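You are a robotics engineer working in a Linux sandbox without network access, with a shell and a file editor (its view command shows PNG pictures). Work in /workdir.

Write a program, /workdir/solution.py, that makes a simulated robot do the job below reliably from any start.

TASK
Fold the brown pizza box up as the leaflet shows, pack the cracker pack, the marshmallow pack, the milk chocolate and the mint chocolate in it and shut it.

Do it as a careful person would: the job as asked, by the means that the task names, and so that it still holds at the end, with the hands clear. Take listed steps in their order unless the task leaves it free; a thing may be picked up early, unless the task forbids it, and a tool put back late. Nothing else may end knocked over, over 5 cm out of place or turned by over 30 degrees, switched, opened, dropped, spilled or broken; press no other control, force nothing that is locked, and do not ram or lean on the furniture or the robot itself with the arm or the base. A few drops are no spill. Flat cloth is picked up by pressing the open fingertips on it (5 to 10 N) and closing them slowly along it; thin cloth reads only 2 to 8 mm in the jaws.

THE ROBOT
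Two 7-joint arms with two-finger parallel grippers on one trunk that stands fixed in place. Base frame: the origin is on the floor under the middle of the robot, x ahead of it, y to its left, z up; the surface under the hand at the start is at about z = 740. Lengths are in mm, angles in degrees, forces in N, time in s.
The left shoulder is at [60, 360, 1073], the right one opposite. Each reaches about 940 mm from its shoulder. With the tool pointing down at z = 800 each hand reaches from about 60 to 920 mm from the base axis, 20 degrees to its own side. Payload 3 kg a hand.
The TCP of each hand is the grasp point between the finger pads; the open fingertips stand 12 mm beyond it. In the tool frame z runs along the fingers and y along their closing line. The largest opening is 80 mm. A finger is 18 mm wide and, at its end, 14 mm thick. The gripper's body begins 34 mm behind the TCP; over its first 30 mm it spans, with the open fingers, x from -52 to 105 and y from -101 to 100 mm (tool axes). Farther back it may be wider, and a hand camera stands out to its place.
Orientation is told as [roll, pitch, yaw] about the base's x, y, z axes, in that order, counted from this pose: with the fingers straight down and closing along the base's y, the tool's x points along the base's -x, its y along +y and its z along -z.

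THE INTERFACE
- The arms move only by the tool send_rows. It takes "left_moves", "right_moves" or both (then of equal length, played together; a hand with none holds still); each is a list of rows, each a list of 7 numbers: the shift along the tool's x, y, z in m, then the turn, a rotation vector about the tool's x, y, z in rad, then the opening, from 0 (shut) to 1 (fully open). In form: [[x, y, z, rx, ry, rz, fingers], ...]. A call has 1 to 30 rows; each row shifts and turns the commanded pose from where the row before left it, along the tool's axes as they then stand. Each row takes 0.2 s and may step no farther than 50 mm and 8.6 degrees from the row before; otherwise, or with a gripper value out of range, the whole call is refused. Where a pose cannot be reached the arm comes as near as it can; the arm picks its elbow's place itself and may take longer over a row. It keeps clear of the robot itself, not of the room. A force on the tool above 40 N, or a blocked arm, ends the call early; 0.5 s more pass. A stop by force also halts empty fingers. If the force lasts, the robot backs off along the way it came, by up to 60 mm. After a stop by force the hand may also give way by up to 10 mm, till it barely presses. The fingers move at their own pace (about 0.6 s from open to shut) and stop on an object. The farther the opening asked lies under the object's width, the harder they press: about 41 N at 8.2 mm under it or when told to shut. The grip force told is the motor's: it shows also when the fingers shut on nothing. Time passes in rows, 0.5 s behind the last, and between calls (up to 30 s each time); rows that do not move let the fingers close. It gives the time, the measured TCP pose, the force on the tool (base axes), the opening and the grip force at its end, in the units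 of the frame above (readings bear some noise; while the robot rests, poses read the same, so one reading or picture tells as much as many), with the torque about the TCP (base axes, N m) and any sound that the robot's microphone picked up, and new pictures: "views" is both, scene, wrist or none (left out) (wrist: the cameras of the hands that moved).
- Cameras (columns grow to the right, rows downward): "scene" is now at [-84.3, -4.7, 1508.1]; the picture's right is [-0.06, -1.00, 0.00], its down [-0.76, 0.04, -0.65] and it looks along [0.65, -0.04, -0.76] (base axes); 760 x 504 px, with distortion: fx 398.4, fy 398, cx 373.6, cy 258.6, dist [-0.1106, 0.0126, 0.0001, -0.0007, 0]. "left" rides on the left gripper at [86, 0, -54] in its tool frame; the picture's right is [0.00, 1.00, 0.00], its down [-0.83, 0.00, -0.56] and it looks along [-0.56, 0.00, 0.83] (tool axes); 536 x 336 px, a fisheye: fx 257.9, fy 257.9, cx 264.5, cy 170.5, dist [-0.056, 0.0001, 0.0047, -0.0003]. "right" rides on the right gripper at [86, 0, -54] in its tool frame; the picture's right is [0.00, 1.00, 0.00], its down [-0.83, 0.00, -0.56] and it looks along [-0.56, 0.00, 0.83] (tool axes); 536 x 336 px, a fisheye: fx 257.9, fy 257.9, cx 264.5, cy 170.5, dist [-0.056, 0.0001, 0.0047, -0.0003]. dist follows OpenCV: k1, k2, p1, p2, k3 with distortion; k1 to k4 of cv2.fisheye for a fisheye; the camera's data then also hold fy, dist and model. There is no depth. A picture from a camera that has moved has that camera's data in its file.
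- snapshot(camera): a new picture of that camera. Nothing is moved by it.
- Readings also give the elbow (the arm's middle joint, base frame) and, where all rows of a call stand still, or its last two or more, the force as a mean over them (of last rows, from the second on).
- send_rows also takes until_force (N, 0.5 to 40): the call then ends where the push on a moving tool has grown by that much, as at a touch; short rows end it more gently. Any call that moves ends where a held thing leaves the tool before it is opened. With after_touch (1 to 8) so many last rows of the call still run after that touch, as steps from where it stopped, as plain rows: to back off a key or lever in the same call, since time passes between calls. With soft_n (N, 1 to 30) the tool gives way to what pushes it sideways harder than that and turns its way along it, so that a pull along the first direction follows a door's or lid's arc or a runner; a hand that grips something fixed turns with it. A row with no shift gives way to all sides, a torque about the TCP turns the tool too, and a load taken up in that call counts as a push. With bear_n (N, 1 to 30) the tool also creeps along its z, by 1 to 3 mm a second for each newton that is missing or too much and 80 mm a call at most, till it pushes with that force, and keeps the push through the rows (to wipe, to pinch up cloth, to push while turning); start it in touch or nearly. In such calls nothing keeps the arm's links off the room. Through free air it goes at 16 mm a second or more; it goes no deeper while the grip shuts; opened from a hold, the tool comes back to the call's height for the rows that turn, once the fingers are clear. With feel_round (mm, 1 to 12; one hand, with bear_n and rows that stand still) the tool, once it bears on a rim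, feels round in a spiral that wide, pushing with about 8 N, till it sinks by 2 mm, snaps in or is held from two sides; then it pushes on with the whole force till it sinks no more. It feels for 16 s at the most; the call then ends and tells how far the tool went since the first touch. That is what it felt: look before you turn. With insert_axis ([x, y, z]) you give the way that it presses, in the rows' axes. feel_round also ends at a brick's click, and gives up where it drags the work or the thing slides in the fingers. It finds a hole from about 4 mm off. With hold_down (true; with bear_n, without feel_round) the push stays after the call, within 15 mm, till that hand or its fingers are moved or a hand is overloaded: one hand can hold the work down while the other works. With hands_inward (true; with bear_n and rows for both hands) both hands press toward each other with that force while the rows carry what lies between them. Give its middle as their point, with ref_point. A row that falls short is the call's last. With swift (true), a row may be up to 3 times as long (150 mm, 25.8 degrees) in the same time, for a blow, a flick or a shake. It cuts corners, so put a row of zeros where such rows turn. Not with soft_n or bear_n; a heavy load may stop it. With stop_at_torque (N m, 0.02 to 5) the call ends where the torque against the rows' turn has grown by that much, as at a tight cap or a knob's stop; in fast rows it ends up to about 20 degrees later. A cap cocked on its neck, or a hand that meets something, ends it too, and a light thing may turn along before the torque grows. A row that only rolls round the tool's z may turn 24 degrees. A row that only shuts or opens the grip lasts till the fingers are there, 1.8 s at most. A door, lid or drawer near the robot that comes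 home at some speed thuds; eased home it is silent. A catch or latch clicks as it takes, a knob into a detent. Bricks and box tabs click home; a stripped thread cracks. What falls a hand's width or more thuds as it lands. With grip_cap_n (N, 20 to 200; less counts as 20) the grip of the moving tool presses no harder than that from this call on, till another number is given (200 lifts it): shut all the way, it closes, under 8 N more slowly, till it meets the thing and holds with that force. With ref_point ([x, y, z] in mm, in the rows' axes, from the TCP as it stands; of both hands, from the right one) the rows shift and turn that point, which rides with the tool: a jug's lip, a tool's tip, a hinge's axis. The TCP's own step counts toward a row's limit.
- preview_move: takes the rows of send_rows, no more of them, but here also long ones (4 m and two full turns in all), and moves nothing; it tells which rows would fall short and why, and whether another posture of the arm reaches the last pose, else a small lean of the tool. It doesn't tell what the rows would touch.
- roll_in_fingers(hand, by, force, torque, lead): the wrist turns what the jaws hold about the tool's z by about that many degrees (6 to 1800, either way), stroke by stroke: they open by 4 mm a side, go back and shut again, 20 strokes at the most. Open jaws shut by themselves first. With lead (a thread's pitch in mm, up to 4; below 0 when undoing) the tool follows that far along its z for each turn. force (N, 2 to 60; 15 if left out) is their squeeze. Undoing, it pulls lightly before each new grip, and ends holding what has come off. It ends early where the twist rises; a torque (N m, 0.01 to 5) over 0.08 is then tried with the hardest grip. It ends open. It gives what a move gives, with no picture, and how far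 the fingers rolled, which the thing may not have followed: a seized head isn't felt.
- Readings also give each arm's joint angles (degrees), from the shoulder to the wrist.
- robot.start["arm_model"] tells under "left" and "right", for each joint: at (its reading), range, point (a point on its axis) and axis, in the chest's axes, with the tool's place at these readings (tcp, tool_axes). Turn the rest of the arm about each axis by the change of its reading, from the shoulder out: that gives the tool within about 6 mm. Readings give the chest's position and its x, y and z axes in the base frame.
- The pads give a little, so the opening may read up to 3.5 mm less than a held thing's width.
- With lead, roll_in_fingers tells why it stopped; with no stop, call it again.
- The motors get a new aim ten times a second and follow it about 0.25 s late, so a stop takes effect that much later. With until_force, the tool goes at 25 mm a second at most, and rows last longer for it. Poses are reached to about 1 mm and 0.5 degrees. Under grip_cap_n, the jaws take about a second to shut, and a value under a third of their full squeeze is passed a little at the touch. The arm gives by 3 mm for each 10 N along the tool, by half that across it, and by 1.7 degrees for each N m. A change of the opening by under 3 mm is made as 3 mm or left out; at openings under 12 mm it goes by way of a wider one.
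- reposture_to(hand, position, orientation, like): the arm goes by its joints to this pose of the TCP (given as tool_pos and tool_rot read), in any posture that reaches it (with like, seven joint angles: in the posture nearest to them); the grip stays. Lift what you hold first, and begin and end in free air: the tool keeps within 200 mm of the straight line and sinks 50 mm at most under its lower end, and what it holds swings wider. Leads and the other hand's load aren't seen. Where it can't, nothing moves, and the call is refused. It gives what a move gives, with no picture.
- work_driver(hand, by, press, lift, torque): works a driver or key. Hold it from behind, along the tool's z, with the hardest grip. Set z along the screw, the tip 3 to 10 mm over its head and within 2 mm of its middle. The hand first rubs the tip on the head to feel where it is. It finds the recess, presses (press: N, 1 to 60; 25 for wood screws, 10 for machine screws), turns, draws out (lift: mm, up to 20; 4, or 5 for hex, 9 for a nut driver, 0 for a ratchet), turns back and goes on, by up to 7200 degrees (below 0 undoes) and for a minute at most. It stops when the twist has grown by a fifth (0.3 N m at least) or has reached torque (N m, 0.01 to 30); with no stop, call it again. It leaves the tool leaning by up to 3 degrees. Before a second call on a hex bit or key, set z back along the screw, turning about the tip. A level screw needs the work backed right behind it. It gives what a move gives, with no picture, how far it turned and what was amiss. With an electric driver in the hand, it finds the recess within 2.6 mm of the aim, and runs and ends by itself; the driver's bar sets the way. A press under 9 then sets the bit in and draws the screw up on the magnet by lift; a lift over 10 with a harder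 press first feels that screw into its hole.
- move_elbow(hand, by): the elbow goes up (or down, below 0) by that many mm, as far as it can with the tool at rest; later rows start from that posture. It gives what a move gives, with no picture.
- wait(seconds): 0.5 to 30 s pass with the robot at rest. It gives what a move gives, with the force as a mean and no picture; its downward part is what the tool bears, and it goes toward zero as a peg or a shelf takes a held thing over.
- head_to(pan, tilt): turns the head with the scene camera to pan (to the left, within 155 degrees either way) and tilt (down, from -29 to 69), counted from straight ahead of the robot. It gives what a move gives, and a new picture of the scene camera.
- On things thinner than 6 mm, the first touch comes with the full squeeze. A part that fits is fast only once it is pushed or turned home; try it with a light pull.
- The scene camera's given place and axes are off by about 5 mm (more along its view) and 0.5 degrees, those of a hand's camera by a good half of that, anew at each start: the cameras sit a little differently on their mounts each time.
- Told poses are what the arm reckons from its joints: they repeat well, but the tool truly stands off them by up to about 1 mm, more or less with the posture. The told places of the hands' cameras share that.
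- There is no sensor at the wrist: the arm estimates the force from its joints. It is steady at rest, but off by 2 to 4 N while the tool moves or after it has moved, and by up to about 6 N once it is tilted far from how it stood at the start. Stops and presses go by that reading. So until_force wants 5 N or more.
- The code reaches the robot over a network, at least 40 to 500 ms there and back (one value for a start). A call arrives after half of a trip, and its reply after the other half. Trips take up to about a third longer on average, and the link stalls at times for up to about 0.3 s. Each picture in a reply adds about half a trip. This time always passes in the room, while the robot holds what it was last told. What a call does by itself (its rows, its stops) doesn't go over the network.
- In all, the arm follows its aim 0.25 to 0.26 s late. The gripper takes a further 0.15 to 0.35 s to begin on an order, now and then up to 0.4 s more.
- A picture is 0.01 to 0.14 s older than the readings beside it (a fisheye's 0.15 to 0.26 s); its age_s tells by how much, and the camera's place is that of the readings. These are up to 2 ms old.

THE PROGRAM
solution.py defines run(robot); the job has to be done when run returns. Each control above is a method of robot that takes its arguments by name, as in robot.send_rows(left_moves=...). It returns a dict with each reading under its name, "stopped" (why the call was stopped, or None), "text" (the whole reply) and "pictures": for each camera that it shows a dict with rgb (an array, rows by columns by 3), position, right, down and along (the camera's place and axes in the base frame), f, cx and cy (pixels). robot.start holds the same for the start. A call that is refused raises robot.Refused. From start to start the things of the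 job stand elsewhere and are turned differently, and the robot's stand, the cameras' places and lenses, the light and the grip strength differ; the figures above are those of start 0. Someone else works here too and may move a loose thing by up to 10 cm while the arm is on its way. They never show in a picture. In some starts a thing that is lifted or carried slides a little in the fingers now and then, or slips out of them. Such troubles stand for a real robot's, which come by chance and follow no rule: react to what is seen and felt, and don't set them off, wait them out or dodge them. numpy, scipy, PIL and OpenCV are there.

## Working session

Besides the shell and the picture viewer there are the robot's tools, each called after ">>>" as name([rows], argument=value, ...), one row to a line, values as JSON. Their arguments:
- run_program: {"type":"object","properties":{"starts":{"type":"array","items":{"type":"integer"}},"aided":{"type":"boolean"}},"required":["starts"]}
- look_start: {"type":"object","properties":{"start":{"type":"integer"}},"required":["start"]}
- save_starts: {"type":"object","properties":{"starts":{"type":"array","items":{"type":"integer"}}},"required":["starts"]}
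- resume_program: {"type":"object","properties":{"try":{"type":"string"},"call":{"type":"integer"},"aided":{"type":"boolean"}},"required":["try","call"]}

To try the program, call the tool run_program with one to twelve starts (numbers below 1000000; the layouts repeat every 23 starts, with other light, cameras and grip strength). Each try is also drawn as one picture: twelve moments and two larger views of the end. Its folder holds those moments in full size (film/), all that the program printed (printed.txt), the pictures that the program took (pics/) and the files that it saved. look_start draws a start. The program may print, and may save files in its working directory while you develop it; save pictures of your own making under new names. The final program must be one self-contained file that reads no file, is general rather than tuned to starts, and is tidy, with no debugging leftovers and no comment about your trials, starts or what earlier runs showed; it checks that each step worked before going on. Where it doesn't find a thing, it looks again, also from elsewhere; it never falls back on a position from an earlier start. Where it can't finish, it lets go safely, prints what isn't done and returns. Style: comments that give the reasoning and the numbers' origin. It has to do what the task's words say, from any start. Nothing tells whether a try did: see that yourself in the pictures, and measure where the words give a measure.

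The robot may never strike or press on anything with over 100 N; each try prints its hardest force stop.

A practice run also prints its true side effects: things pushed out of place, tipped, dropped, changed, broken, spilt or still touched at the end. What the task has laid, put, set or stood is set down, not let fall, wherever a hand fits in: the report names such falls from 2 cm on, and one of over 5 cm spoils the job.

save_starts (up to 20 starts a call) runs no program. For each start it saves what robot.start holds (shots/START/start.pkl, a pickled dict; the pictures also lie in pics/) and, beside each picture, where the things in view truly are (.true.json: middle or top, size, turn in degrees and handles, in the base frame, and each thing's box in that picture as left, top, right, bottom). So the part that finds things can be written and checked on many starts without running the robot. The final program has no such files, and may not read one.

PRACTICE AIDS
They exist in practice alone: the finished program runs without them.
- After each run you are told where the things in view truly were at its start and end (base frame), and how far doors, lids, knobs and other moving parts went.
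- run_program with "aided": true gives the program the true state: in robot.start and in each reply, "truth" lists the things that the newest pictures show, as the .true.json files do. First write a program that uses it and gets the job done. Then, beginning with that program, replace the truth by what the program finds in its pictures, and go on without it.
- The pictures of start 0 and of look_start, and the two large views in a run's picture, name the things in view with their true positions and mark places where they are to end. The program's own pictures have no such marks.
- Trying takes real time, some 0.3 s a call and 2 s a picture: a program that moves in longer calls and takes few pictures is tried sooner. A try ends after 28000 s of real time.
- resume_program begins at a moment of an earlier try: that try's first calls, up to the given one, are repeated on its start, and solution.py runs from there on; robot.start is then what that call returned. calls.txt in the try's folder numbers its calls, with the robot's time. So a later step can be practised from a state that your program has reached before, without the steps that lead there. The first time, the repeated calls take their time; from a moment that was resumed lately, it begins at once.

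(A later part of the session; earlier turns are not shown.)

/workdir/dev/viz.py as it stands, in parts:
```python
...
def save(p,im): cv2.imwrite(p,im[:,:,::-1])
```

```bash
cd /workdir; cat dev/lib1.py; cat dev/lib2.py
```

```text
HH = ('left', 'right'); SIDE = {'left': -1, 'right': 1}; OTHER = {'left': 'right', 'right': 'left'}
sn = lambda t: math.sin(math.radians(t)); cs = lambda t: math.cos(math.radians(t))
class Job:
    def __init__(s, robot):
        s.b = Bot(robot); s.r = robot; s.c = None
    def locate(s, *cams):
        b = s.b
        if cams:
            b.truth = {}
            for c in cams: b.snap(c)
        t = b.truth
        piv = {'front wall': (0, -84), 'back wall': (0, 84), 'left side': (-79, 2), 'right side': (79, 2)}
        if abs(t.get('back wall', {}).get('now', 9)) < 3:
            piv['lid'] = (0, 133)
            if abs(t.get('lid', {}).get('now', 9)) < 3: piv.update({'lid flap': (0, 292)})
        if abs(t.get('front wall', {}).get('now', 9)) < 3: piv.update({'wall top': (0, -132), 'inner wall': (0, -139)})
        P = [(complex(*v), complex(*t[k]['pivot'][:2])) for k, v in piv.items() if k in t]
        if len(P) < 2: print('   cannot locate'); return
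        a, q = np.array(P).T; r = np.sum((q - q.mean()) * np.conj(a - a.mean())); r /= abs(r); o = q.mean() - r * a.mean()
        s.c = V(o.real, o.imag, 740); s.yaw = np.degrees(np.angle(r)); s.B = rot(Z, s.yaw)
    def pose(s, tip, z, x, g=0):
        """tip: middle of the fingertips' end; z, x tool axes; all in the box frame"""
        R = tool(z, x); return s.c + s.B @ (np.asarray(tip, float) - 12 * R[:, 2]), s.B @ R, g / 80
    def corner(s, pt, n, beta, g=0, flip=False):
        """finger corner at pt, pushing along -n; hand leans toward n by beta; camera toward n"""
        f = -Z * cs(beta) - n * sn(beta); e = n * cs(beta) - Z * sn(beta)
        return s.pose(pt + e * 9, f, -e if flip else e, g)
    def to(s, goals, step=40, turn=8, n=None, **kw):
        b = s.b; m = max(len(b.line(h, *p, step=step, turn=turn, n=n)) for h, p in goals.items())
        return b.play({h: b.line(h, *p, n=m, step=999, turn=999) for h, p in goals.items()}, **kw)
    def path(s, paths, **kw):
        b = s.b; st = {h: (b.p[h], b.R[h], b.g[h]) for h in paths}; out = {h: [] for h in paths}
        for k in range(len(next(iter(paths.values())))):
            m = max(len(b.line(h, *paths[h][k], start=st[h])) for h in paths)
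            for h in paths:
                out[h] += b.line(h, *paths[h][k], start=st[h], n=m); st[h] = paths[h][k]
        return b.play(out, **kw)
    def wait(s, t): s.b.note(s.r.wait(seconds=t))
    def rep(s, tag, *cams):
        b = s.b; b.truth = {}
        for c in cams: b.snap(c)
        sh = lambda k: ''.join(w[0] for w in k.split()).upper() if k != 'lid' else 'LID'
        out = ' '.join(f"{sh(k)}={v['now']:.0f}" for k, v in sorted(b.truth.items()) if 'now' in v and abs(v['now']) > 1.5)
        bx = b.truth.get('brown pizza box')
        d = bx and (np.round(s.B.T @ (V(*bx['centre']) - s.c - V(0, 0, 1.5))).astype(int).tolist(), round(bx['yaw'] - s.yaw), bx['tilt'])
        print(f"{tag} t{b.last['time_s']:.0f}", *[np.round(s.B.T @ b.force(h)).astype(int).tolist() for h in HH], out, d or '')
    def sides(s, X0=79, L=47.5, y=25, peak=142, hold=5):
        sc = lambda h, x, z, beta: s.corner(V(SIDE[h] * x, y, z), X * SIDE[h], beta)
        both = lambda *a, **k: s.to({h: sc(h, *a) for h in HH}, **k)
        seq = lambda L: s.path({h: [sc(h, *a) for a in L] for h in HH})
        G = -6; E = X0 + L
        both(E + 4.5, 60, G); both(E + 4.5, 8, G); both(E + 3.5, 0.6, G, step=1.5)
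        both(E - 2, 0.6, G, step=0.7); both(E - 2, 7, G, step=1.5); both(E - 4.5, 8, G, step=1); s.rep('lift', 'left')
        def edge(t, dx, dz): return X0 + L * cs(t) + 1.5 * sn(t) - dx, 1.5 + L * sn(t) - 1.5 * cs(t) - dz
        seq([(X0 + (L - 6.5) * cs(t), 1 + (L - 6.5) * sn(t), G) for t in np.arange(10, 41, 2)] + [(*edge(t, 5, 3.5), G) for t in np.arange(42, 61, 3)]); s.rep('60', 'left')
        seq([(*edge(t, -2, 3.5), 0) for t in np.arange(56, 25, -6)]); both(E + 8.5, 20, 0, step=6)
        def face(t, r): return X0 + r * cs(t) + 1.5 * sn(t), 1.5 + r * sn(t) - 1.5 * cs(t)
        def at(t): return (*(edge(t, 0, 11.5) if t < 90 else face(t, L - 11.5)), min(20, max(0, (t - 90) * 0.4)))
        both(E + 3.5, at(26)[1], 0, step=6)
        seq([at(t) for t in np.arange(26, peak + 1, 4)]); s.wait(hold); s.rep('sides', 'left')
        seq([at(t) for t in np.arange(peak - 2, 0.42 * peak, -8)]); both(E, 90, 0); s.rep('rest', 'left')
    def ears(s, ends):
        def at(h, a, g, z=31, r=42):
            k, e = SIDE[h], ends[h]; d = V(-k * sn(a), e * cs(a), 0)
            return s.pose(V(k * 79, e * 81, z) + r * d, -Z, -d, g)
        both = lambda *a, **k: s.to({h: at(h, *a) for h in HH}, **k)
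        s.to({h: s.pose(V(SIDE[h] * 125, ends[h] * 40, 85), -Z, X * SIDE[h], 34) for h in HH})
        both(0, 34, 80); both(0, 34, 31, step=12); both(0, 0, n=2)
        for h in HH:
            s.path({h: [at(h, a, 0) for a in np.linspace(0, 148, 20)[1:]]})
        s.wait(3)
        s.path({h: [at(h, a, 0) for a in np.linspace(148, 100, 7)[1:]] for h in HH})
        both(100, 26, n=2); both(100, 26, 85); s.rep('rest', 'left', 'right')
        s.to({h: s.pose(V(SIDE[h] * 125, ends[h] * 75, 90), -Z, X * SIDE[h], 34) for h in HH})
    def ready(s, h, pose, like):
        b = s.b; b.note(s.r.reposture_to(hand=h, position=list(map(float, pose[0])), orientation=list(map(float, R2rpy(pose[1]))), like=like)); b.sync(h)
    def hold(s, h, x, y, lean=30, press=7):
        at = lambda z: s.corner(V(x, y, z), X * SIDE[h], -lean, 80) if lean < 0 else s.pose(V(x, y, z + 9 * sn(lean)), -Z * cs(lean) - X * SIDE[h] * sn(lean), X * SIDE[h], 80)
        s.path({h: [at(90), at(12)]}); s.to({h: at(3 - press)}, step=4)
        return at
    def carry(s, c, yaw, y=25):
        at = lambda h, x, z: s.corner(V(SIDE[h] * x, y, z), X * SIDE[h], -3)
        both = lambda *a, **k: s.to({h: at(h, *a) for h in HH}, **k)
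        both(133, 60); both(133, 8); both(133, 1, step=2); both(124, 1, step=1.5); both(124, 6, step=2); s.rep('lift', 'left')
        c0, y0 = s.c, s.yaw; P = {h: [] for h in HH}; n = int(max(np.linalg.norm(V(*c, 740) - c0) / 10, abs(yaw - y0) / 3)) + 1
        for k in np.linspace(0, 1, n + 1)[1:]:
            s.c = c0 + (V(*c, 740) - c0) * k; s.yaw = y0 + (yaw - y0) * k; s.B = rot(Z, s.yaw)
            for h in HH: P[h].append(at(h, 124, 6))
        s.path(P); s.rep('carried', 'left')
        both(124, 1, step=2); both(133, 1, step=3); both(133, 60)
    def chain(s, h):
        sc = lambda y, z, beta=0: s.corner(V(0, y, z), -Y, beta)
        s.path({h: [sc(-194, 90), sc(-194, 20)]}); s.to({h: sc(-194, -8)}, step=8)
        s.to({h: sc(-180, -8)}, step=2)
        s.to({h: sc(-177, 18)}, step=3)
        arc = lambda t, d=5: sc(-84 - 98 * cs(t) + d, -5 + 99 * sn(t), -np.clip((t - 55) * 0.55, 0, 25))
        s.path({h: [arc(t) for t in np.arange(18, 61, 3)]}); s.rep(60, h)
        s.path({h: [arc(t, 7) for t in np.arange(63, 100, 3)]}); s.wait(3); s.rep(99, h)
        s.path({h: [arc(t, -2) for t in np.arange(95, 44, -6)] + [sc(-170, 110)]}); s.rep('rest', h, 'scene')
    def crease(s, h):
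        def at(phi, psi, g=0, r=33):
            d = V(0, -cs(psi), sn(psi))
            return s.pose(V(0, -84 - 47.5 * cs(phi), 1.5 + 47.5 * sn(phi)) + r * d, -d, X * SIDE[h], g)
        s.path({h: [at(55, 58, 60, 80)]}); s.to({h: at(55, 58, 60)}, step=12); s.to({h: at(55, 58, 0)}, n=2); s.rep(f"grip {s.b.last[h + '_opening']}", h)
        for a, b in (((55, 58), (55, 100)), ((55, 100), (40, 128))):
            s.path({h: [at(*p) for p in np.linspace(a, b, 12)[1:]]}); s.rep(b, h, 'scene')
        s.wait(3)
        s.path({h: [at(*p) for p in np.linspace((40, 128), (48, 102), 6)[1:]]})
        s.to({h: at(48, 102, 30)}, n=2); s.to({h: at(48, 102, 30, 80)}); s.rep('rest', h, 'scene')
    def roll(s, h):
        # y, z of the leading (back) corner of the inner finger
        at = lambda y, z, g=50: s.pose(V(0, y - 14 - g / 2, z), -Z, X * SIDE[h], g)
        def on(phi, psi, r=42): return at(-84 - 47.5 * cs(phi) - r * cs(psi) - 1.5 * sn(psi) + 8 * max(0, psi - 140) / 40, 1.5 + 47.5 * sn(phi) + r * sn(psi) - 1.5 * cs(psi))
        s.path({h: [at(-135, 125), at(-135, 78)]})
        for a, b in (((48, 100), (76, 140)), ((76, 140), (90, 180))):
            s.path({h: [on(*p) for p in np.linspace(a, b, 12)]}); s.rep(b, h, 'scene')
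        for z in (40, 30, 22):
            s.to({h: at(-38, z)}, step=2); s.rep(z, h)
        fin = lambda g: s.pose(V(0, -89 + g / 2, 20), -Z, X * SIDE[h], g)
        for g in (28, 18): s.to({h: fin(g)}, n=6); s.rep(g, h)
        r = s.to({h: s.pose(V(0, -80.5, 20), -Z, X * SIDE[h], 6)}, n=8); s.rep(f"pinch {s.b.last[h + '_opening']}", h); print([l for l in r['text'].split('\n') if 'sound' in l or 'click' in l])
        s.to({h: s.pose(V(0, -80.5, 20), -Z, X * SIDE[h], 40)}, n=2); s.rep('open', h)
        s.to({h: s.pose(V(0, -80.5, 100), -Z, X * SIDE[h], 40)}); s.rep('rest', h, 'scene')
    def grasp_pose(s, h, c, yaw, z, g):
        """tool down at table point c, tip at height z, tool x along yaw (either way round, nearest to straight)"""
        az = math.degrees(math.atan2(c[1] + SIDE[h] * 360, c[0] - 60)); mid = az + SIDE[h] * 30
        yaw = (yaw - mid + 90) % 180 - 90 + mid
        return V(c[0], c[1], 740 + z + 12), rot(Z, yaw) @ R0, g / 80
    def pick(s, h, name):
        t = s.things[name]; c, yaw = t['centre'], t['yaw']; w = PACKS[name][1]
        at = lambda z, g: s.grasp_pose(h, c, yaw, z, g)
        s.path({h: [at(100, 80)]}); s.to({h: at(6, 80)}, step=20); s.to({h: at(6, 0)}, n=1, grip_cap_n=20); print('   grip', name, s.b.last[h + '_opening'], s.b.last[h + '_grip_force'])
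        s.to({h: at(100, 0)}, step=15)
    def put(s, h, name, c, yaw, z=0):
        w = PACKS[name][1]; at = lambda dz, g: s.grasp_pose(h, c, yaw, z + 6 + dz, g)
        s.path({h: [at(95 - z, 0)]}); s.to({h: at(8, 0)}, step=20); s.to({h: at(0, 0)}, step=4); s.to({h: at(0, w + 6)}, n=2); s.rep('put ' + name)
        s.to({h: at(95 - z, w + 6)}, step=25, grip_cap_n=200)
PACKS = {'cracker pack': (105, 55, 22), 'marshmallow pack': (75, 52, 24), 'milk chocolate': (70, 30, 16), 'mint chocolate': (70, 30, 16)}
LIKE = [-25, 30, 53, 133, -42, 36, -36]
def sounds(r): return [l for l in r['text'].split('\n') if 'sound' in l or 'click' in l or 'hear' in l]
def lid_point(a, b, d, r):
    """point d along the lid from its hinge, r off its inner side; back wall at a, lid crease at b"""
    e = a + b
    return 84 + 49 * cs(a) + d * cs(e) - r * sn(e), 1.5 + 49 * sn(a) + d * sn(e) + r * cs(e)
def clamp(s, h, x=0, dy=0, lean=0, z0=10):
    f = -Z * cs(lean) - X * SIDE[h] * sn(lean)
    at = lambda up, g: s.pose(V(x, -80.5, z0) - f * up, f, X * SIDE[h], g)
    s.ready(h, at(80, 30), LIKE); s.to({h: at(60, 30)}); s.to({h: at(0, 30)}, step=15); s.to({h: at(0, 0)}, n=2); s.rep(f"clamp {s.b.last[h + '_opening']}", h)
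    if dy: s.c = s.c + s.B @ V(0, dy, 0); s.to({h: at(0, 0)}, step=8)
    return at
def fold(s, N, X0, L, side, peak, hold):
    """N: hand -> outward direction"""
    b = s.b; H = list(N); cam = H[0]
    sc = lambda h, x, z, beta: s.corner(N[h] * x + side + Z * z, N[h], beta, flip=len(H) == 1)
    both = lambda *a, **k: s.to({h: sc(h, *a) for h in H}, **k)
    seq = lambda P: s.path({h: [sc(h, *a) for a in P] for h in H})
    push = lambda: np.mean([b.force(h) @ (s.B @ N[h]) for h in H])
    G = -6; E = X0 + L; soft = 3.5 if len(H) == 2 else 1.8
    both(E + 4.5, 60, G); both(E + 4.5, 8, G); both(E + 3.5, 0.6, G, step=1.5); f0 = push()
    x = E + 0.5
    def squeeze(x, z, F):
        for _ in range(5):
            f = 3 * (E + 0.5 - x) if getattr(s.r, 'dry', 0) == True else push() - f0; pass
            if f > F - 2: break
            x -= (F - f) / soft; both(x, z, G, step=0.8)
        return x, f
    x, f = squeeze(x, 0.6, 9); both(x, 8, G, step=1.5)
    x, f = squeeze(x, 8, 24); s.rep('lift', cam)
    t0 = math.degrees(math.asin(7.4 / L)); k = f / (X0 + L * cs(t0) - x)
    def arc(t):
        F = np.interp(t, [t0, 30], [f, 17]); T = np.interp(t, [t0, 20], [F * sn(t0), 4.5])
        return X0 + L * cs(t) - (F * cs(t) + T * sn(t)) / k, 0.6 + L * sn(t) - (F * sn(t) - T * cs(t)) / 3.3, G
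    seq([arc(t) for t in np.arange(t0 + 2, 35, 2)])
    seq([arc(t) for t in np.arange(36, 56, 2.5)]); s.rep('55', cam)
    def edge(t, dx, dz): return X0 + L * cs(t) + 1.5 * sn(t) - dx, 1.5 + L * sn(t) - 1.5 * cs(t) - dz
    seq([(*edge(t, -2, 1.5), 0) for t in np.arange(52, 21, -6)]); both(E + 5.5, 16, 0, step=6); s.rep('rest', cam)
    def face(t, r): return X0 + r * cs(t) + 1.5 * sn(t), 1.5 + r * sn(t) - 1.5 * cs(t)
    def at(t): return (*(edge(t, 0, 11.5) if t < 90 else face(t, L - np.interp(t, [90, 140], [11.5, 7.5]))), np.clip((t - 90) * 0.4, 0, 20) if len(H) == 2 else -3)
    both(E + 3.5, at(22)[1], 0, step=6)
    seq([at(t) for t in np.arange(22, peak + 1, 4)]); s.wait(hold); s.rep('peak', cam)
    seq([at(t) for t in np.arange(peak - 2, 0.45 * peak, -8)]); both(at(0.45 * peak)[0] + 8, 90, 0); s.rep('rest', cam)
def pack(s):
    for name, x, y, a, z in (('cracker pack', 0, 41.5, 0, 3), ('marshmallow pack', 0, -26.5, 90, 3), ('milk chocolate', 0, 41.5, 0, 25), ('mint chocolate', 0, -24, 90, 27)):
        s.pick('left', name); s.put('left', name, s.c + s.B @ V(x, y, 0), s.yaw + a, z)
def back_wall(s):
    h = 'right'
    held = clamp(s, 'left', -45, 0, 45, 35)
    def pinch(a, b, f, g=0, r=18):
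        u = V(0, cs(a + b + f), sn(a + b + f))
        return s.pose(V(0, *lid_point(a, b, 159, 0)) + r * u, -u, X, g)
    s.path({h: [pinch(0, 0, 97, 30, 80)]}); s.to({h: pinch(0, 0, 97, 30)}, step=15); s.to({h: pinch(0, 0, 97)}, n=2); s.rep(f"pinch {s.b.last[h + '_opening']}", h)
    s.path({h: [pinch(*p) for p in np.linspace((0, 0, 97), (42, 10, 75), 14)[1:]]}); s.rep('up', h, 'scene')
    s.path({h: [pinch(*p) for p in np.linspace((42, 10, 75), (19, 0, 95), 7)[1:]]}); s.to({h: pinch(19, 0, 95, 30)}, n=2); s.to({h: pinch(19, 0, 95, 30, 70)}); s.rep('rest', h, 'scene')
    def behind(a, b, gap=0):
        y, z = lid_point(a, b, 160.5, -1.5) if a + b < 90 else lid_point(a, b, 150, -1.5)
        return s.corner(V(0, y + gap, z - 10.5 * (a + b < 90)), Y, 0)
    s.path({h: [s.corner(V(0, 295, 135), Y, 0), s.corner(V(0, 295, 45), Y, 0), behind(15, 0, 3)]})
    for p, q in (((15, 0), (40, 14)), ((40, 14), (88, 15)), ((88, 15), (92, 50))):
        s.path({h: [behind(*k) for k in np.linspace(p, q, 12)[1:]]}); s.rep(q, h, 'scene')
    s.wait(2)
    s.path({h: [behind(*k) for k in np.linspace((92, 50), (45, 15), 10)[1:]] + [behind(45, 15, 40)]}); s.rep('rest', h, 'scene')
    s.to({'left': held(0, 30)}, n=2); s.to({'left': held(80, 30)}); s.rep('free', 'left', 'scene')
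def shut(s, K, x=71, d=120, r=19):
    at = lambda h, x, a, b: s.corner(V(SIDE[h] * x, *lid_point(a, b, d, r)), X * SIDE[h], 40)
    s.to({h: at(h, 115, *K[0]) for h in HH}); s.to({h: at(h, x, *K[0]) for h in HH}, step=4); s.rep('grip', 'left', 'scene')
    for p, q in zip(K, K[1:]):
        s.path({h: [at(h, x, *k) for k in np.linspace(p, q, 10)[1:]] for h in HH}); s.rep(q, 'left', 'scene')
    s.to({h: at(h, 100, *K[-1]) for h in HH}, step=4); s.rep('rest', 'left', 'scene')
def crease_back(s, h='right', f=72):
    def pinch(a, b, f, g=0, r=18):
        u = V(0, cs(a + b + f), sn(a + b + f))
        return s.pose(V(0, *lid_point(a, b, 159, 0)) + r * u, -u, X, g)
    s.path({h: [pinch(0, 0, 100, 30, 80)]}); s.to({h: pinch(0, 0, 100, 30)}, step=15); s.to({h: pinch(0, 0, 100)}, n=2); s.rep(f"pinch {s.b.last[h + '_opening']}", h)
    for p, q in (((0, 0, 100), (45, 0, 90)), ((45, 0, 90), (92, 0, f)), ((92, 0, f), (40, 2, 98))):
        s.path({h: [pinch(*k) for k in np.linspace(p, q, 12)[1:]]})
        if q[0] > 90: s.wait(2); s.rep(q, h, 'left')
    s.to({h: pinch(40, 2, 98, 30)}, n=2); s.to({h: pinch(40, 2, 98, 30, 70)}); s.rep('rest', h, 'scene')
def push_shut(s, held, h='right'):
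    def behind(a, b, gap=0, d=148, lean=0):
        y, z = lid_point(a, b, 160.5, -1.5) if a + b < 90 else lid_point(a, b, d, -1.5)
        return s.corner(V(0, y + gap, z - 12.5 * (a + b < 90)), Y, lean)
    s.ready(h, s.corner(V(0, 230, 240), Y, 0), LIKE)
    s.path({h: [s.corner(V(0, 270, 200), Y, 0), s.corner(V(0, 270, 110), Y, 0), behind(34, 0, 4)]}); s.rep('behind', 'left')
    for p, q in (((34, 0), (80, 12)), ((80, 12), (88, 38))):
        s.path({h: [behind(*k) for k in np.linspace(p, q, 12)[1:]]}); s.rep(q, 'left', 'scene')
    s.to({'left': held(0, 30)}, n=2); s.to({'left': held(160, 30)}); s.rep('free', 'left', 'scene')
    for p, q in (((88, 38), (88, 55)), ((88, 55), (88, 70)), ((88, 70), (88, 82)), ((88, 82), (90, 91))):
        r = s.path({h: [behind(*k, 0, 148 - 25 * (k[1] - 38) / 53) for k in np.linspace(p, q, 8)[1:]]}); s.rep(q, 'left', 'scene'); print(*sounds(r), end='')
    s.b.go(h, s.b.p[h] + Z * 80, step=10); s.rep('rest', 'left', 'scene'); s.wait(10); s.rep('rest', 'left', 'scene')
```

```bash
cd /workdir; for f in e11 e12 e13 e14 e22 e23; do echo "#### $f"; cat dev/$f.py; done
```

```text
#### e11
LIKE = [-25, 30, 53, 133, -42, 36, -36]
def front(j):
    j.hold('right', 0, 215, 35); j.rep('hold')
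    j.chain('left'); j.crease('left'); j.roll('left')
def run(robot):
    j = Job(robot); j.locate(); print(j.c, j.yaw)
    for h in HH: j.ready(h, j.corner(V(SIDE[h] * 133, 25, 90), X * SIDE[h], 0), LIKE)
    j.carry((492, -103), -90)
    j.locate('right', 'scene'); print(j.c, j.yaw)
    j.sides()
    j.ears({'right': 1, 'left': -1}); j.ears({'right': -1, 'left': 1})
    j.locate('left', 'right', 'scene'); j.rep('all', 'scene')
    j.to({'left': j.pose(V(-150, -150, 120), -Z, -X, 0)})
    front(j)
#### e12
def sounds(r): return [l for l in r['text'].split('\n') if 'sound' in l or 'click' in l or 'hear' in l]
def crease(s, h):
    u = lambda a: V(0, -cs(a), sn(a))
    def at(phi, w, i, push=0, g=0, r=22):
        return s.pose(V(0, -84, 1.5) + (47.5 - push) * u(phi) + 7 * u(phi + w) + r * u(phi + w + i), -u(phi + w + i), X * SIDE[h], g)
    s.path({h: [at(55, 2, 1, 0, 60, 75)]}); s.to({h: at(55, 2, 1, 0, 60)}, step=12); s.to({h: at(55, 2, 1)}, n=2); s.rep(f"grip {s.b.last[h + '_opening']}", h)
    K = [(55, 2, 1, 0), (82, 6, 4, 2), (82, 14, 8, 5), (80, 32, 8, 5), (62, 55, 8, 4), (40, 88, 4, 3)]
    for a, b in zip(K, K[1:]):
        s.path({h: [at(*p) for p in np.linspace(a, b, 6)[1:]]}); s.rep(b, h)
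    s.wait(3)
    s.path({h: [at(*p) for p in np.linspace(K[-1], (48, 54, 0, 0), 6)[1:]]})
    s.to({h: at(48, 54, 0, 0, 30)}, n=2); s.to({h: at(48, 54, 0, 0, 30, 75)}); s.rep('rest', h, 'scene')
def roll(s, h):
    at = lambda yi, yo, z: s.pose(V(0, (yi + yo) / 2, z), -Z, X * SIDE[h], yi - yo)
    s.path({h: [at(-149, -189, 125), at(-149, -189, 80), at(-90, -130, 80)]}); s.rep('80', h)
    for a in ((-78, -118, 74), (-66, -106, 54), (-60, -100, 47), (-56, -90, 42), (-55, -88, 30), (-56, -88, 18), (-57, -87, 7), (-64, -87, 8), (-70, -87, 9), (-75, -86, 10), (-80, -82, 10)):
        r = s.to({h: at(*a)}, step=3, n=4); s.rep(f"{a} {s.b.last[h + '_opening']}", h); print(*sounds(r), end='')
    s.to({h: at(-45, -120, 12)}, n=2); s.rep('open', h)
    s.to({h: at(-25, -105, 100)}); s.rep('rest', h, 'scene')
def run(robot):
    s = Job(robot); s.locate('left', 'scene'); h = 'left'; print(s.c, s.yaw)
    roll(s, h)
#### e13
def sounds(r): return [l for l in r['text'].split('\n') if 'sound' in l or 'click' in l or 'hear' in l]
def run(robot):
    s = Job(robot); s.locate('left', 'scene'); h = 'left'; print(s.c, s.yaw)
    at = lambda yi, yo, z, a=0: s.pose(V(0, (yi + yo) / 2, z), -Z * cs(a) - Y * sn(a), X * SIDE[h], yi - yo)
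    for a in ((-57, -90, 18, 8), (-57, -90, 10, 8), (-66, -89, 10, 8), (-72, -89, 10, 8), (-77, -88, 10, 8), (-82, -83, 10, 8), (-77, -88, 10, 4), (-75, -90, 10, 4), (-72, -93, 10, 0)):
        r = s.to({h: at(*a)}, step=3, n=4); s.rep(f"{a} {s.b.last[h + '_opening']}", h); print(*sounds(r), end='')
    s.to({h: at(-45, -120, 12)}, n=2); s.rep('open', h)
    s.to({h: at(-25, -105, 100)}); s.rep('rest', h, 'scene')
#### e14
LIKE = [-25, 30, 53, 133, -42, 36, -36]
def sounds(r): return [l for l in r['text'].split('\n') if 'sound' in l or 'click' in l or 'hear' in l]
def lid_point(a, b, d, r):
    """point d along the lid from its hinge, r off its inner side; back wall at a, lid crease at b"""
    e = a + b
    return 84 + 49 * cs(a) + d * cs(e) - r * sn(e), 1.5 + 49 * sn(a) + d * sn(e) + r * cs(e)
def lift(s, K, x=72, d=120, r=13):
    at = lambda h, x, a, b: s.corner(V(SIDE[h] * x, *lid_point(a, b, d, r)), X * SIDE[h], 40)
    s.to({h: s.corner(V(SIDE[h] * 125, 253, 70), X * SIDE[h], 40) for h in HH})
    s.to({h: at(h, 100, *K[0]) for h in HH}); s.to({h: at(h, x, *K[0]) for h in HH}, step=4); s.rep('grip', 'left', 'scene')
    for p, q in zip(K, K[1:]):
        s.path({h: [at(h, x, *k) for k in np.linspace(p, q, 12)[1:]] for h in HH}); s.rep(q, 'left', 'scene')
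    s.to({h: at(h, 100, *K[-1]) for h in HH}, step=4); s.rep('rest', 'left', 'scene')
def run(robot):
    s = Job(robot); s.locate('left', 'scene'); b = s.b; print(s.c, s.yaw)
    b.go('right', b.p['right'] + V(0, -60, 100))
    top = lambda z: s.pose(V(0, -80.5, z), -Z, -X, 0)
    s.path({'left': [top(100), top(56)]}); r = s.to({'left': top(42)}, step=2); s.rep('press', 'left'); print(sounds(r)); s.to({'left': top(100)}); s.rep('rest', 'left', 'scene')
    s.locate()
    s.to({h: s.corner(V(SIDE[h] * 119, 227, 90), X * SIDE[h], 0) for h in HH})
    s.sides(74.5, 40, 227, 102, 1)
    lift(s, [(0, 0), (40, 5), (88, 10), (88, 50), (88, 68)])
#### e22
def push_shut(s, held, h='right'):
    def behind(a, b, gap=0, d=148, lean=0):
        y, z = lid_point(a, b, 160.5, -1.5) if a + b < 90 else lid_point(a, b, d, -1.5)
        return s.corner(V(0, y + gap, z - 12.5 * (a + b < 90)), Y, lean)
    s.b.go(h, s.b.p[h] + Z * 90)
    s.ready(h, s.corner(V(0, 230, 300), Y, 0), [-10, 40, 30, 100, -30, 50, -100])
    s.path({h: [s.corner(V(0, 270, 200), Y, 0), s.corner(V(0, 270, 110), Y, 0), behind(34, 0, 4)]}); s.rep('behind', 'left')
    for p, q in (((34, 0), (75, 14)), ((75, 14), (78, 34))):
        s.path({h: [behind(*k) for k in np.linspace(p, q, 12)[1:]]}); s.rep(q, 'left', 'scene')
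    s.to({'left': held(0, 30)}, n=2); s.to({'left': held(160, 30)}); s.rep('free', 'left', 'scene')
    for p, q in (((78, 34), (82, 50)), ((82, 50), (84, 68)), ((84, 68), (84, 86)), ((84, 86), (88, 92))):
        r = s.path({h: [behind(*k, 0, 148 - 25 * (k[1] - 34) / 58) for k in np.linspace(p, q, 8)[1:]]}); s.rep(q, 'left', 'scene'); print(*sounds(r), end='')
    r = s.b.go(h, s.b.p[h] - Z * 5, step=1); s.rep('press', 'left'); print(r['text'])
    s.b.go(h, s.b.p[h] + Z * 80, step=10); s.rep('rest', 'left', 'scene'); s.wait(10); s.rep('rest', 'left', 'scene')
def run(robot):
    s = Job(robot); s.locate('left', 'scene'); b = s.b; print(s.c, s.yaw)
    s.things = {'cracker pack': dict(centre=[762, 230], yaw=-1), 'marshmallow pack': dict(centre=[484, 157], yaw=-56), 'milk chocolate': dict(centre=[621, 230], yaw=0), 'mint chocolate': dict(centre=[442, 52], yaw=-12)}
    fold(s, {'left': -X, 'right': X}, 74.5, 40, Y * 227, 160, 3)
    s.locate('scene', 'left'); print(s.c, s.yaw)
    held = clamp(s, 'left', 0, -25); s.locate('scene', 'left'); print(s.c, s.yaw)
    fold(s, {'right': Y}, 292, 40, 0 * X, 174, 4)
    s.to({'left': held(0, 30)}, n=2); s.to({'left': held(90, 30), 'right': s.pose(V(200, 250, 120), -Z, X)})
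    s.locate('scene', 'left'); print(s.c, s.yaw)
    pack(s)
    s.locate('scene', 'left'); print(s.c, s.yaw)
    held = clamp(s, 'left', -45, 0, 45, 35)
    crease_back(s, f=82); push_shut(s, held)
#### e23
def pack(s):
    for name, x, y, a, z in (('cracker pack', 0, 41.5, 0, 3), ('marshmallow pack', 0, -26.5, 90, 3), ('milk chocolate', 0, 41.5, 0, 25), ('mint chocolate', 0, -24, 90, 27)):
        for k in range(3):
            s.pick('left', name)
            if s.b.last['left_opening'] > 20 or getattr(s.r, 'dry', 0) == True: break
        s.put('left', name, s.c + s.B @ V(x, y, 0), s.yaw + a, z)
def flap_point(a, b, f, r, off=1.5):
    y, z = lid_point(a, b, 159, 0); u = a + b + f
    return V(0, y + r * cs(u) + off * sn(u), z + r * sn(u) - off * cs(u))
def shut(s, held, h='right', F=52):
    def pinch(a, b, f, g=0, r=18): u = a + b + f; return s.pose(flap_point(a, b, f, r, 0), -V(0, cs(u), sn(u)), X, g)
    up = lambda y, z, g: s.pose(V(0, y, z), -Z, X, g)
    s.path({h: [up(305, 80, 34)]}); s.to({h: up(305, 16, 34)}, step=15); s.to({h: up(292, 20, 34)}, step=4); s.to({h: up(292, 20, 0)}, n=1); s.rep(f"pinch {s.b.last[h + '_opening']}", h)
    for p, q in (((0, 0, 90), (35, 0, F)), ((35, 0, F), (92, 0, F - 5)), ((92, 0, F - 5), (34, 0, F))):
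        s.path({h: [pinch(*k) for k in np.linspace(p, q, 12)[1:]]})
        if q[0] > 90: s.wait(2); s.rep(q, h, 'left')
    def rear(p, t=0): d = V(0, -cs(t), -sn(t)); return s.pose(p + 40 * d, V(0, sn(t), -cs(t)), X, 80)
    s.to({h: pinch(34, 0, F, 80)}, n=2); s.to({h: pinch(34, 0, F, 80, -5)}, step=8); s.rep('rest', h, 'scene')
    def behind(a, b, d=147):
        if a + b >= 90: return rear(V(0, *lid_point(a, b, d, -1.5)))
        return rear(V(0, *lid_point(a, b, 160.5, -1.5)) - Z * np.interp(a + b, [45, 75], [5, 13.5]))
    s.to({'left': held(0, 30)}, n=2); s.to({'left': held(50, 30)})
    n = -X; f = -Z * cs(51) - n * sn(51); e = n * cs(51) - Z * sn(51)
    press = lambda z, out=0: s.pose(V(-73.5, -87, z) - 9 * e + n * out, f, e, 0)
    s.path({'left': [press(70, 0), press(58)]}); s.to({'left': press(45)}, step=3); s.rep('press', 'left')
    for p, q in (((33, 0, 147), (80, 8, 147)), ((80, 8, 147), (90, 17, 146)), ((90, 17, 146), (91, 47, 148))):
        s.path({h: [behind(*k) for k in np.linspace(p, q, 12)]}); s.rep(q, 'left', 'scene')
    s.path({'left': [press(60), press(70, 50)]}); s.rep('free', 'left', 'scene')
    s.path({h: [behind(*k) for k in np.linspace((91, 47, 148), (90, 58, 145), 5)[1:]]})
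    def straddle(o, f, r=28, more=0, a=86):
        p = flap_point(a, 180 - a - o, f, r); L = [V(0, *lid_point(a, 180 - a - o, d, -1.5)) for d in range(50, 150)]
        q = min(L, key=lambda q: abs(np.linalg.norm(q - p) - 80)); return rear(q + Y * more, math.degrees(math.atan2(q[2] - p[2], q[1] - p[1])))
    stop = lambda y, z, x=-25: s.corner(V(x, y + 9, z), V(-sn(40), cs(40), 0), 35)
    s.path({'left': [stop(110, 110, -170), stop(110, 90, -60)]}); s.rep('round', 'left')
    s.path({'left': [stop(100, 32)]}); s.to({'left': stop(87.5, 32)}, step=4); s.rep('stop', 'left', 'scene')
    s.to({h: straddle(30, F - 8)}, step=6); s.rep(30, 'left', 'scene')
    for p, q in (((30, F - 8, 28, 0), (21, 80, 28, 3)), ((21, 80, 28, 3), (18, 98, 28, 5)), ((18, 98, 28, 5), (13, 98, 28, 5)), ((13, 98, 28, 5), (9.5, 92, 22, 4))):
        s.path({h: [straddle(*k) for k in np.linspace(p, q, 8)[1:]]}); s.rep(q, 'left', h, 'scene')
    top = lambda o, d: rear(V(0, *lid_point(86, 94 - o, d, -1.5)))
    s.to({h: top(9.5, 100)}, step=4); s.rep('off', 'left', 'scene')
    s.to({h: top(-2, 100)}, step=2); s.rep('home', 'left', 'scene')
    s.to({h: top(30, 100), 'left': stop(110, 40)}, step=6); s.rep('rest', 'left', 'scene')
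    s.to({h: top(60, 140), 'left': stop(120, 100, -120)}); s.wait(20); s.rep('rest', 'left', 'scene')
def run(robot):
    s = Job(robot); s.locate('left', 'scene'); b = s.b; print(s.c, s.yaw)
    s.things = {'cracker pack': dict(centre=[762, 230], yaw=-1), 'marshmallow pack': dict(centre=[484, 157], yaw=-56), 'milk chocolate': dict(centre=[621, 230], yaw=0), 'mint chocolate': dict(centre=[442, 52], yaw=-12)}
    pack(s)
    held = clamp(s, 'left', -35, 0, 45, 35)
    shut(s, held)
```

```bash
cd /workdir; cat dev/viz.py dev/mont.py dev/top.py dev/dr.py dev/dry.py dev/kin.py; cat shots/0/pics/000_scene.true.json | head -c 2500; cat shots/0/pics/000_left.json
```

```text
import json, numpy as np, cv2, math
from scipy.spatial.transform import Rotation as Rot
def load(path):
    d=json.load(open(path.replace('.png','.json')))
    for k in ('position','right','down','along','dist'): d[k]=np.array(d[k],float)
    d['rgb']=cv2.imread(path)[:,:,::-1].copy(); return d
def project(c,P):
    q=(np.asarray(P,float)-c['position'])@np.array([c['right'],c['down'],c['along']]).T
    k=c['dist']
    if c['model']=='fisheye':
        r=np.hypot(q[...,0],q[...,1])+1e-9; t=np.arctan2(r,q[...,2]); t2=t*t
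        s=t*(1+t2*(k[0]+t2*(k[1]+t2*(k[2]+t2*k[3]))))/r
        x,y=q[...,0]*s,q[...,1]*s
    else:
        a,b=q[...,0]/q[...,2],q[...,1]/q[...,2]; r2=a*a+b*b
        s=1+r2*(k[0]+r2*(k[1]+r2*k[4]))
        x=a*s+2*k[2]*a*b+k[3]*(r2+2*a*a); y=b*s+k[2]*(r2+2*b*b)+2*k[3]*a*b
    return np.stack([c['f']*x+c['cx'],c['fy']*y+c['cy']],-1)
def rect(c,o,yaw,xr,yr,z,s=3):
    xs=np.arange(xr[0],xr[1],1/s); ys=np.arange(yr[1],yr[0],-1/s)
    gx,gy=np.meshgrid(xs,ys); a=math.radians(yaw)
    P=np.stack([o[0]+gx*math.cos(a)-gy*math.sin(a),o[1]+gx*math.sin(a)+gy*math.cos(a),np.full_like(gx,z)],-1)
    uv=project(c,P).astype(np.float32)
    return cv2.remap(c['rgb'],uv[...,0],uv[...,1],cv2.INTER_CUBIC)
def grid(im,xr,yr,s,st=20):
    im=im.copy()
    for x in range(int(math.ceil(xr[0]/st)*st),int(xr[1]),st):
        u=int((x-xr[0])*s); cv2.line(im,(u,0),(u,8),(0,255,255),1); cv2.putText(im,str(x),(u-10,20),0,0.35,(0,255,255))
        for y in range(int(math.ceil(yr[0]/st)*st),int(yr[1]),st):
            v=int((yr[1]-y)*s); cv2.drawMarker(im,(u,v),(0,255,255),cv2.MARKER_CROSS,4)
    for y in range(int(math.ceil(yr[0]/st)*st),int(yr[1]),st):
        v=int((yr[1]-y)*s); cv2.putText(im,str(y),(2,v+4),0,0.35,(0,255,255))
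    return im
def save(p,im): cv2.imwrite(p,im[:,:,::-1])
import sys,glob,cv2,numpy as np
# usage: mont.py [run-prefix|last] pattern cols scale [idx...]
run=sorted(glob.glob('/workdir/runs/*'))[-1] if sys.argv[1]=='last' else sorted(glob.glob('/workdir/runs/'+sys.argv[1]+'*'))[-1]
fs=sorted(glob.glob(run+'/'+sys.argv[2])); cols=int(sys.argv[3]); sc=float(sys.argv[4])
print(len(fs),'files')
crop=None; idx=[]
for a in sys.argv[5:]:
    if ',' in a: crop=[int(v) for v in a.split(',')]
    elif ':' in a: idx+=list(range(len(fs)))[slice(*[int(v) if v else None for v in a.split(':')])]
    else: idx.append(int(a))
if idx: fs=[fs[i] for i in idx]
ims=[]
for f in fs:
    im=cv2.imread(f)
    if crop: im=im[crop[1]:crop[3],crop[0]:crop[2]]
    if ('left' in f.split('/')[-1] or 'right' in f.split('/')[-1]) and '/pics/' in f: im=im[::-1,::-1]
    im=cv2.resize(im,None,fx=sc,fy=sc,interpolation=cv2.INTER_CUBIC if sc>1 else cv2.INTER_AREA)
    cv2.putText(im,f.split('/')[-1][:-4],(3,14),0,0.5,(0,255,255),1); ims.append(im)
H=max(i.shape[0] for i in ims); Wd=max(i.shape[1] for i in ims)
out=np.zeros((H*((len(ims)+cols-1)//cols),Wd*cols,3),np.uint8)
for k,i in enumerate(ims): out[k//cols*H:k//cols*H+i.shape[0],k%cols*Wd:k%cols*Wd+i.shape[1]]=i
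cv2.imwrite('/tmp/a.png',out)
import sys; sys.path.insert(0,'/workdir/dev')
from viz import *
ims=[]
for n in map(int,sys.argv[1:]):
    c=load(f'/workdir/shots/{n}/pics/000_scene.png')
    s=0.36
    im=rect(c,(0,0),-90,(-450,600),(200,1200),740,s).copy()
    for x in range(300,1200,100):
        for y in range(-500,401,100): cv2.drawMarker(im,(int((-y+450)*s),int((1200-x)*s)),(0,255,255) if (y or x!=500) else (255,0,0),0,3 if (y or x!=500) else 9)
    cv2.putText(im,str(n),(3,14),0,0.5,(255,255,0)); ims.append(im)
while len(ims)%4: ims.append(ims[0]*0)
save('/tmp/a.png',np.vstack([np.hstack(ims[i:i+4]) for i in range(0,len(ims),4)]))
import sys; sys.path.insert(0,'/workdir/dev')
from dry import *
os.chdir('/tmp')
for f in ('lib0','lib1','lib2',sys.argv[1]): exec(open(f'/workdir/dev/{f}.py').read())
Job.rep=lambda s,tag,*a: s.r.report(tag)
n=int(sys.argv[2]); tb=[t for t in json.load(open(f'/workdir/shots/{n}/pics/000_scene.true.json'))['things'] if t['name']=='brown pizza box'][0]
def loc(s,*a):
    if s.c is None: s.c=V(*tb['centre'][:2],740); s.yaw=tb['yaw']; s.B=rot(Z,s.yaw)
Job.locate=loc
q=None
if len(sys.argv)>3:
    import re,glob
    v=list(map(int,re.findall(r'-?\d+',open(glob.glob(f'/workdir/runs/{sys.argv[3]}*/joints.txt')[0]).readlines()[int(sys.argv[5]) if len(sys.argv)>5 else -1]))); q={'left':v[4:11],'right':v[14:21]}
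    tb={'centre':list(map(float,sys.argv[4].split(','))),'yaw':-90}
run(Dry(n,q))
"""kinematic stand-in for the robot: min-norm IK, reports arm-arm gap, reach and joint margins"""
import sys, os, pickle; sys.path.insert(0,'/workdir/dev')
from kin import *
R0_ = np.diag([-1.0, 1.0, -1.0])
class Dry:
    class Refused(Exception): pass
    dry = True
    def __init__(s, n=17, q=None):
        st = pickle.load(open(f'/workdir/shots/{n}/start.pkl', 'rb')); s.st = st
        s.A = {h: Arm(h, st) for h in ('left', 'right')}; s.q = {h: np.array((q or {}).get(h, st[h + '_joint angles']), float) for h in s.A}
        s.cmd = {h: s.A[h].fk(s.q[h])[:2] for h in s.A}; s.g = {h: 1 for h in s.A}; s.t = 0; s.reset()
        s.start = dict(st); s.start.update(s.reply())
    def reset(s): s.gap = (999, 0, 0, None); s.err = 0; s.marg = (999, '')
    def reply(s):
        r = dict(time_s=s.t, stopped=None, text='', pictures={})
        for h in s.A:
            p, R = s.cmd[h]
            r.update({h + '_tool_pos': list(p), h + '_tool_rot': list(Rot.from_matrix(R @ R0_.T).as_euler('xyz', degrees=True)), h + '_contact_force': [0, 0, 0], h + '_moment': [0, 0, 0], h + '_opening': s.g[h] * 80, h + '_grip_force': 0, h + '_joint angles': list(s.q[h])})
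        return r
    def check(s):
        g = gap(*[s.A[h].balls(s.q[h], s.g[h] * 80) for h in s.A])
        if g[0] < s.gap[0]: s.gap = (g[0], int(g[1]), int(g[2]), [np.round(s.cmd[h][0]).astype(int).tolist() for h in s.A])
        for h in s.A:
            m = np.minimum(s.q[h] - s.A[h].lim[:, 0], s.A[h].lim[:, 1] - s.q[h])
            if m.min() < s.marg[0]: s.marg = (m.min(), h[0] + str(m.argmin() + 1))
    def send_rows(s, left_moves=None, right_moves=None, **kw):
        mv = {h: m for h, m in (('left', left_moves), ('right', right_moves)) if m}
        for k in range(len(next(iter(mv.values())))):
            for h, m in mv.items():
                p, R = s.cmd[h]; row = np.array(m[k]); p = p + R @ row[:3] * 1000; R = R @ Rot.from_rotvec(row[3:6]).as_matrix()
                assert np.linalg.norm(row[:3]) <= 0.0501 and np.linalg.norm(row[3:6]) <= math.radians(8.6), row
                s.cmd[h] = (p, R); s.g[h] = row[6]; s.q[h], e = s.A[h].ik(p, R, s.q[h], it=8); s.err = max(s.err, e)
            s.t += 0.2; s.check()
        s.t += 0.9; return s.reply()
    def reposture_to(s, hand, position, orientation, like):
        p, R = np.array(position), Rot.from_euler('xyz', orientation, degrees=True).as_matrix() @ R0_
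        like = np.array(like, float); q0 = s.q[hand]; q, e = s.A[hand].ik(p, R, like, like, 60); s.err = max(s.err, e); s.cmd[hand] = (p, R)
        for k in np.linspace(0, 1, 10): s.q[hand] = q0 + (q - q0) * k; s.check()
        s.t += 3; return s.reply()
    def wait(s, seconds): s.t += seconds; return s.reply()
    def snapshot(s, camera): r = s.reply(); r['pictures'] = {camera: None}; return r
    def report(s, tag):
        print(f'{str(tag):14.14s} t{s.t:4.0f} gap {s.gap[0]:4.0f} {s.gap[1:]} err {s.err:.0f} lim {s.marg[0]:.0f}{s.marg[1]}', *[np.round(s.q[h]).astype(int).tolist() for h in s.A]); s.reset()
import pickle, numpy as np, math
from scipy.spatial.transform import Rotation as Rot
ST = pickle.load(open('/workdir/shots/17/start.pkl', 'rb'))
def rod(a, t):
    K = np.array([[0, -a[2], a[1]], [a[2], 0, -a[0]], [-a[1], a[0], 0]]); return np.eye(3) + math.sin(t) * K + (1 - math.cos(t)) * K @ K
class Arm:
    def __init__(s, h, st=ST):
        m = st['arm_model'][h]; s.h = h; s.q0 = np.array(m['at']); s.lim = np.array(m['range']); o = np.array(st['chest position'])
        s.P = np.array(m['point']) + o; s.A = np.array(m['axis']); s.A /= np.linalg.norm(s.A, axis=1)[:, None]
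        s.t = np.array(m['tcp']) + o; s.T = np.array(m['tool_axes']).T
    def fk(s, q):
        R, p = np.eye(3), np.zeros(3); P = []; A = []
        for i in range(7):
            P.append(R @ s.P[i] + p); A.append(R @ s.A[i])
            Q = rod(s.A[i], math.radians(q[i] - s.q0[i])); p = p + R @ (s.P[i] - Q @ s.P[i]); R = R @ Q
        return R @ s.t + p, R @ s.T, np.array(P), np.array(A)
    def jac(s, q):
        t, T, P, A = s.fk(q); return t, T, np.vstack([np.cross(A, t - P).T / 300, A.T])
    def ik(s, p, R, q, like=None, it=30):
        q = np.array(q, float)
        for k in range(it):
            t, T, J = s.jac(q); e = np.r_[(p - t) / 300, Rot.from_matrix(R @ T.T).as_rotvec()]
            Ji = J.T @ np.linalg.inv(J @ J.T + 1e-4 * np.eye(6)); d = Ji @ e
            if like is not None and k < it - 5: d += 0.5 * (np.eye(7) - Ji @ J) @ np.radians(like - q)
            d *= min(1, 0.3 / (abs(d).max() + 1e-9)); q = np.clip(q + np.degrees(d), *s.lim.T)
            if like is None and abs(e).max() < 2e-4: break
        return q, np.linalg.norm(e[:3]) * 300
    def balls(s, q, g=30):
        t, T, P, A = s.fk(q); B = []
        for y in (-75, -40, 0, 40, 75):
            for z in (-60, -78): B.append((*(t + T @ [0, y, z]), 31))
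        B += [(*(t + T @ [x, 0, z]), r) for x, z, r in ((-35, -65, 20), (85, -62, 22), (60, -85, 20), (0, -125, 46), (0, -170, 48), (0, -215, 50), (0, -240, 48))]
        B += [(*(t + T @ [0, k * (g / 2 + 10), z]), 14) for k in (-1, 1) for z in (0, -20)]
        w, el = P[5], P[3]; u = (el - w) / np.linalg.norm(el - w); n = A[5] * (-1 if s.h == 'left' else 1)
        f = A[4] * np.sign(A[4] @ u)
        B += [(*w, 52), (*(w + n * 50), 52), (*(w + n * 75 + f * 30), 45), (*(w + n * 85 + f * 90), 38), (*(w + n * 65 + f * 150), 42), (*(w + n * 20 + f * 210), 58), (*(w + f * 280), 60), (*(w + f * 350), 60), (*el, 75)]
        return np.array(B)
def gap(a, b):
    D = np.linalg.norm(a[:, None, :3] - b[None, :, :3], axis=2) - a[:, None, 3] - b[None, :, 3]
    i, j = np.unravel_index(D.argmin(), D.shape); return D[i, j], i, j
if __name__ == '__main__':
    import sys, re, glob
    L, R = Arm('left'), Arm('right'); prev = None
    for l in open(glob.glob(f'/workdir/runs/{sys.argv[1]}*/joints.txt')[0]):
        v = list(map(int, re.findall(r'-?\d+', l))); ql, qr = np.array(v[4:11]), np.array(v[14:21])
        if prev is not None and abs(np.r_[ql, qr] - prev).max() < 4: continue
        out = ''
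        if prev is not None:
            for A, q0, q1 in ((L, prev[:7], ql), (R, prev[7:], qr)):
                a, b = A.fk(q0), A.fk(q1); rv = Rot.from_matrix(a[1].T @ b[1]).as_rotvec(); q = q0
                for k in np.linspace(0, 1, 15)[1:]: q, _ = A.ik(a[0] + (b[0] - a[0]) * k, a[1] @ Rot.from_rotvec(rv * k).as_matrix(), q)
                out += f' {q1} pred-err {np.round(q - q1).astype(int)[:3]}'
        prev = np.r_[ql, qr]
        print(v[0], np.round(gap(L.balls(ql), R.balls(qr))), out)
{"time_s": 0.0, "things": [{"name": "brown pizza box", "centre": [485.0, -107.0, 741.0], "size": [158.0, 168.0, 3.0], "yaw": -136.0, "tilt": 0, "foot_top_z": [740.0, 743.0], "box": [357, 252, 453, 329]}, {"name": "cracker pack", "centre": [808.0, 79.0, 751.0], "size": [105.0, 55.0, 22.0], "yaw": 35.0, "tilt": 0, "foot_top_z": [740.0, 762.0], "box": [311, 184, 348, 216]}, {"name": "brown pizza box inside", "top": [486.0, -109.0, 743.0], "size": [131.0, 131.0], "yaw": -136.0}, {"name": "marshmallow pack", "centre": [543.0, 141.0, 752.0], "size": [75.0, 52.0, 24.0], "yaw": 55.0, "tilt": 0, "foot_top_z": [740.0, 764.0], "box": [284, 256, 321, 287]}, {"name": "milk chocolate", "centre": [708.0, 164.0, 748.0], "size": [70.0, 30.0, 16.0], "yaw": 4.0, "tilt": 0, "foot_top_z": [740.0, 756.0], "box": [291, 215, 304, 237]}, {"name": "mint chocolate", "centre": [578.0, 51.0, 748.0], "size": [70.0, 30.0, 16.0], "yaw": -13.0, "tilt": 0, "foot_top_z": [740.0, 756.0], "box": [330, 247, 348, 273]}, {"name": "brown pizza box lid", "centre": [631.0, -260.0, 741.0], "moves": "turns", "axis": [-0.72, -0.69, 0.0], "pivot": [576.0, -203.0, 741.0], "now": 0.0, "shut_open": [90.0, 0.0], "box": [416, 212, 496, 272]}, {"name": "brown pizza box right lid wing", "centre": [566.0, -327.0, 741.0], "handles":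 [[564.0, -344.0, 741.0]], "moves": "turns", "axis": [-0.69, 0.72, 0.0], "pivot": [577.0, -312.0, 741.0], "now": 0.0, "shut_open": [90.0, 0.0], "box": [464, 240, 504, 273]}, {"name": "brown pizza box lid flap", "centre": [699.0, -331.0, 741.0], "handles": [[707.0, -340.0, 741.0]], "moves": "turns", "axis": [-0.72, -0.69, 0.0], "pivot": [685.0, -317.0, 741.0], "now": 0.0, "shut_open": [90.0, 0.0], "box": [453, 208, 498, 237]}, {"name": "brown pizza box left lid wing", "centre": [700.0, -198.0, 741.0], "handles": [[717.0, -197.0, 741.0]], "moves": "turns", "axis": [0.69, -0.72, 0.0], "pivot": [685.0, -209.0, 741.0], "now": 0.0, "shut_open": [90.0, 0.0], "box": [414, 210, 449, 241]}, {"name": "brown pizza box back wall", "centre": [560.0, -186.0, 741.0], "moves": "turns", "axis": [-0.72, -0.69, 0.0], "pivot": [543.0, -168.0, 741.0], "now": -0.0, "shut_open": [90.0, 0.0], "box": [403, 242, 464, 284]}, {"name": "brown pizza box right back ear", "centre": [485.0, -256.0, 741.0], "handles": [[502.0, -268.0, 741.0]], "moves": "turns", "axis": [-0.72, -0.69, 0.0], "pivot": [466.0, -237.0, 741.0], "now": 0.0, "shut_open": [90.0, 0.0], "box": [453, 272, 477, 295]}, {"name": "brown pizza box lef{"position": [501.4, 282.6, 1114.1], "right": [0.0005, 1.0, 0.0011], "down": [0.8262, -0.0011, 0.5633], "along": [0.5633, 0.0006, -0.8262], "f": 257.9, "cx": 264.5, "cy": 170.5, "fy": 257.9, "dist": [-0.056, 0.0001, 0.0047, -0.0003], "model": "fisheye", "age_s": 0.174}
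```

```bash
cd /workdir; python3 - <<'E'
from PIL import Image
W=Image.new('RGB',(536*4,336*6))
for i,n in enumerate([0,1,4,6,7,11,13,16,17,19,22,23]):
    for k,c in enumerate(('left','right')):
        W.paste(Image.open(f'shots/{n}/pics/000_{c}.png'),((i%2*2+k)*536,i//2*336))
W.resize((1608,1512)).save('/tmp/a.png')
E
ls runs
```

```text
003_start0
004_start17
005_start17
006_start17
007_start17
008_start17
009_start17
010_start17
011_start17
012_start17
013_start17
014_start17
015_start17
016_start17
017_start17
018_start17
019_start17
020_start17
021_start17
022_start12
023_start17
024_start17
025_start17
026_start17
027_start17
028_start17
029_start17
030_start17
031_start17
032_start17
033_start17
034_start17
035_start17
036_start17
037_start17
038_start17
039_start17
040_start17
041_start17
```

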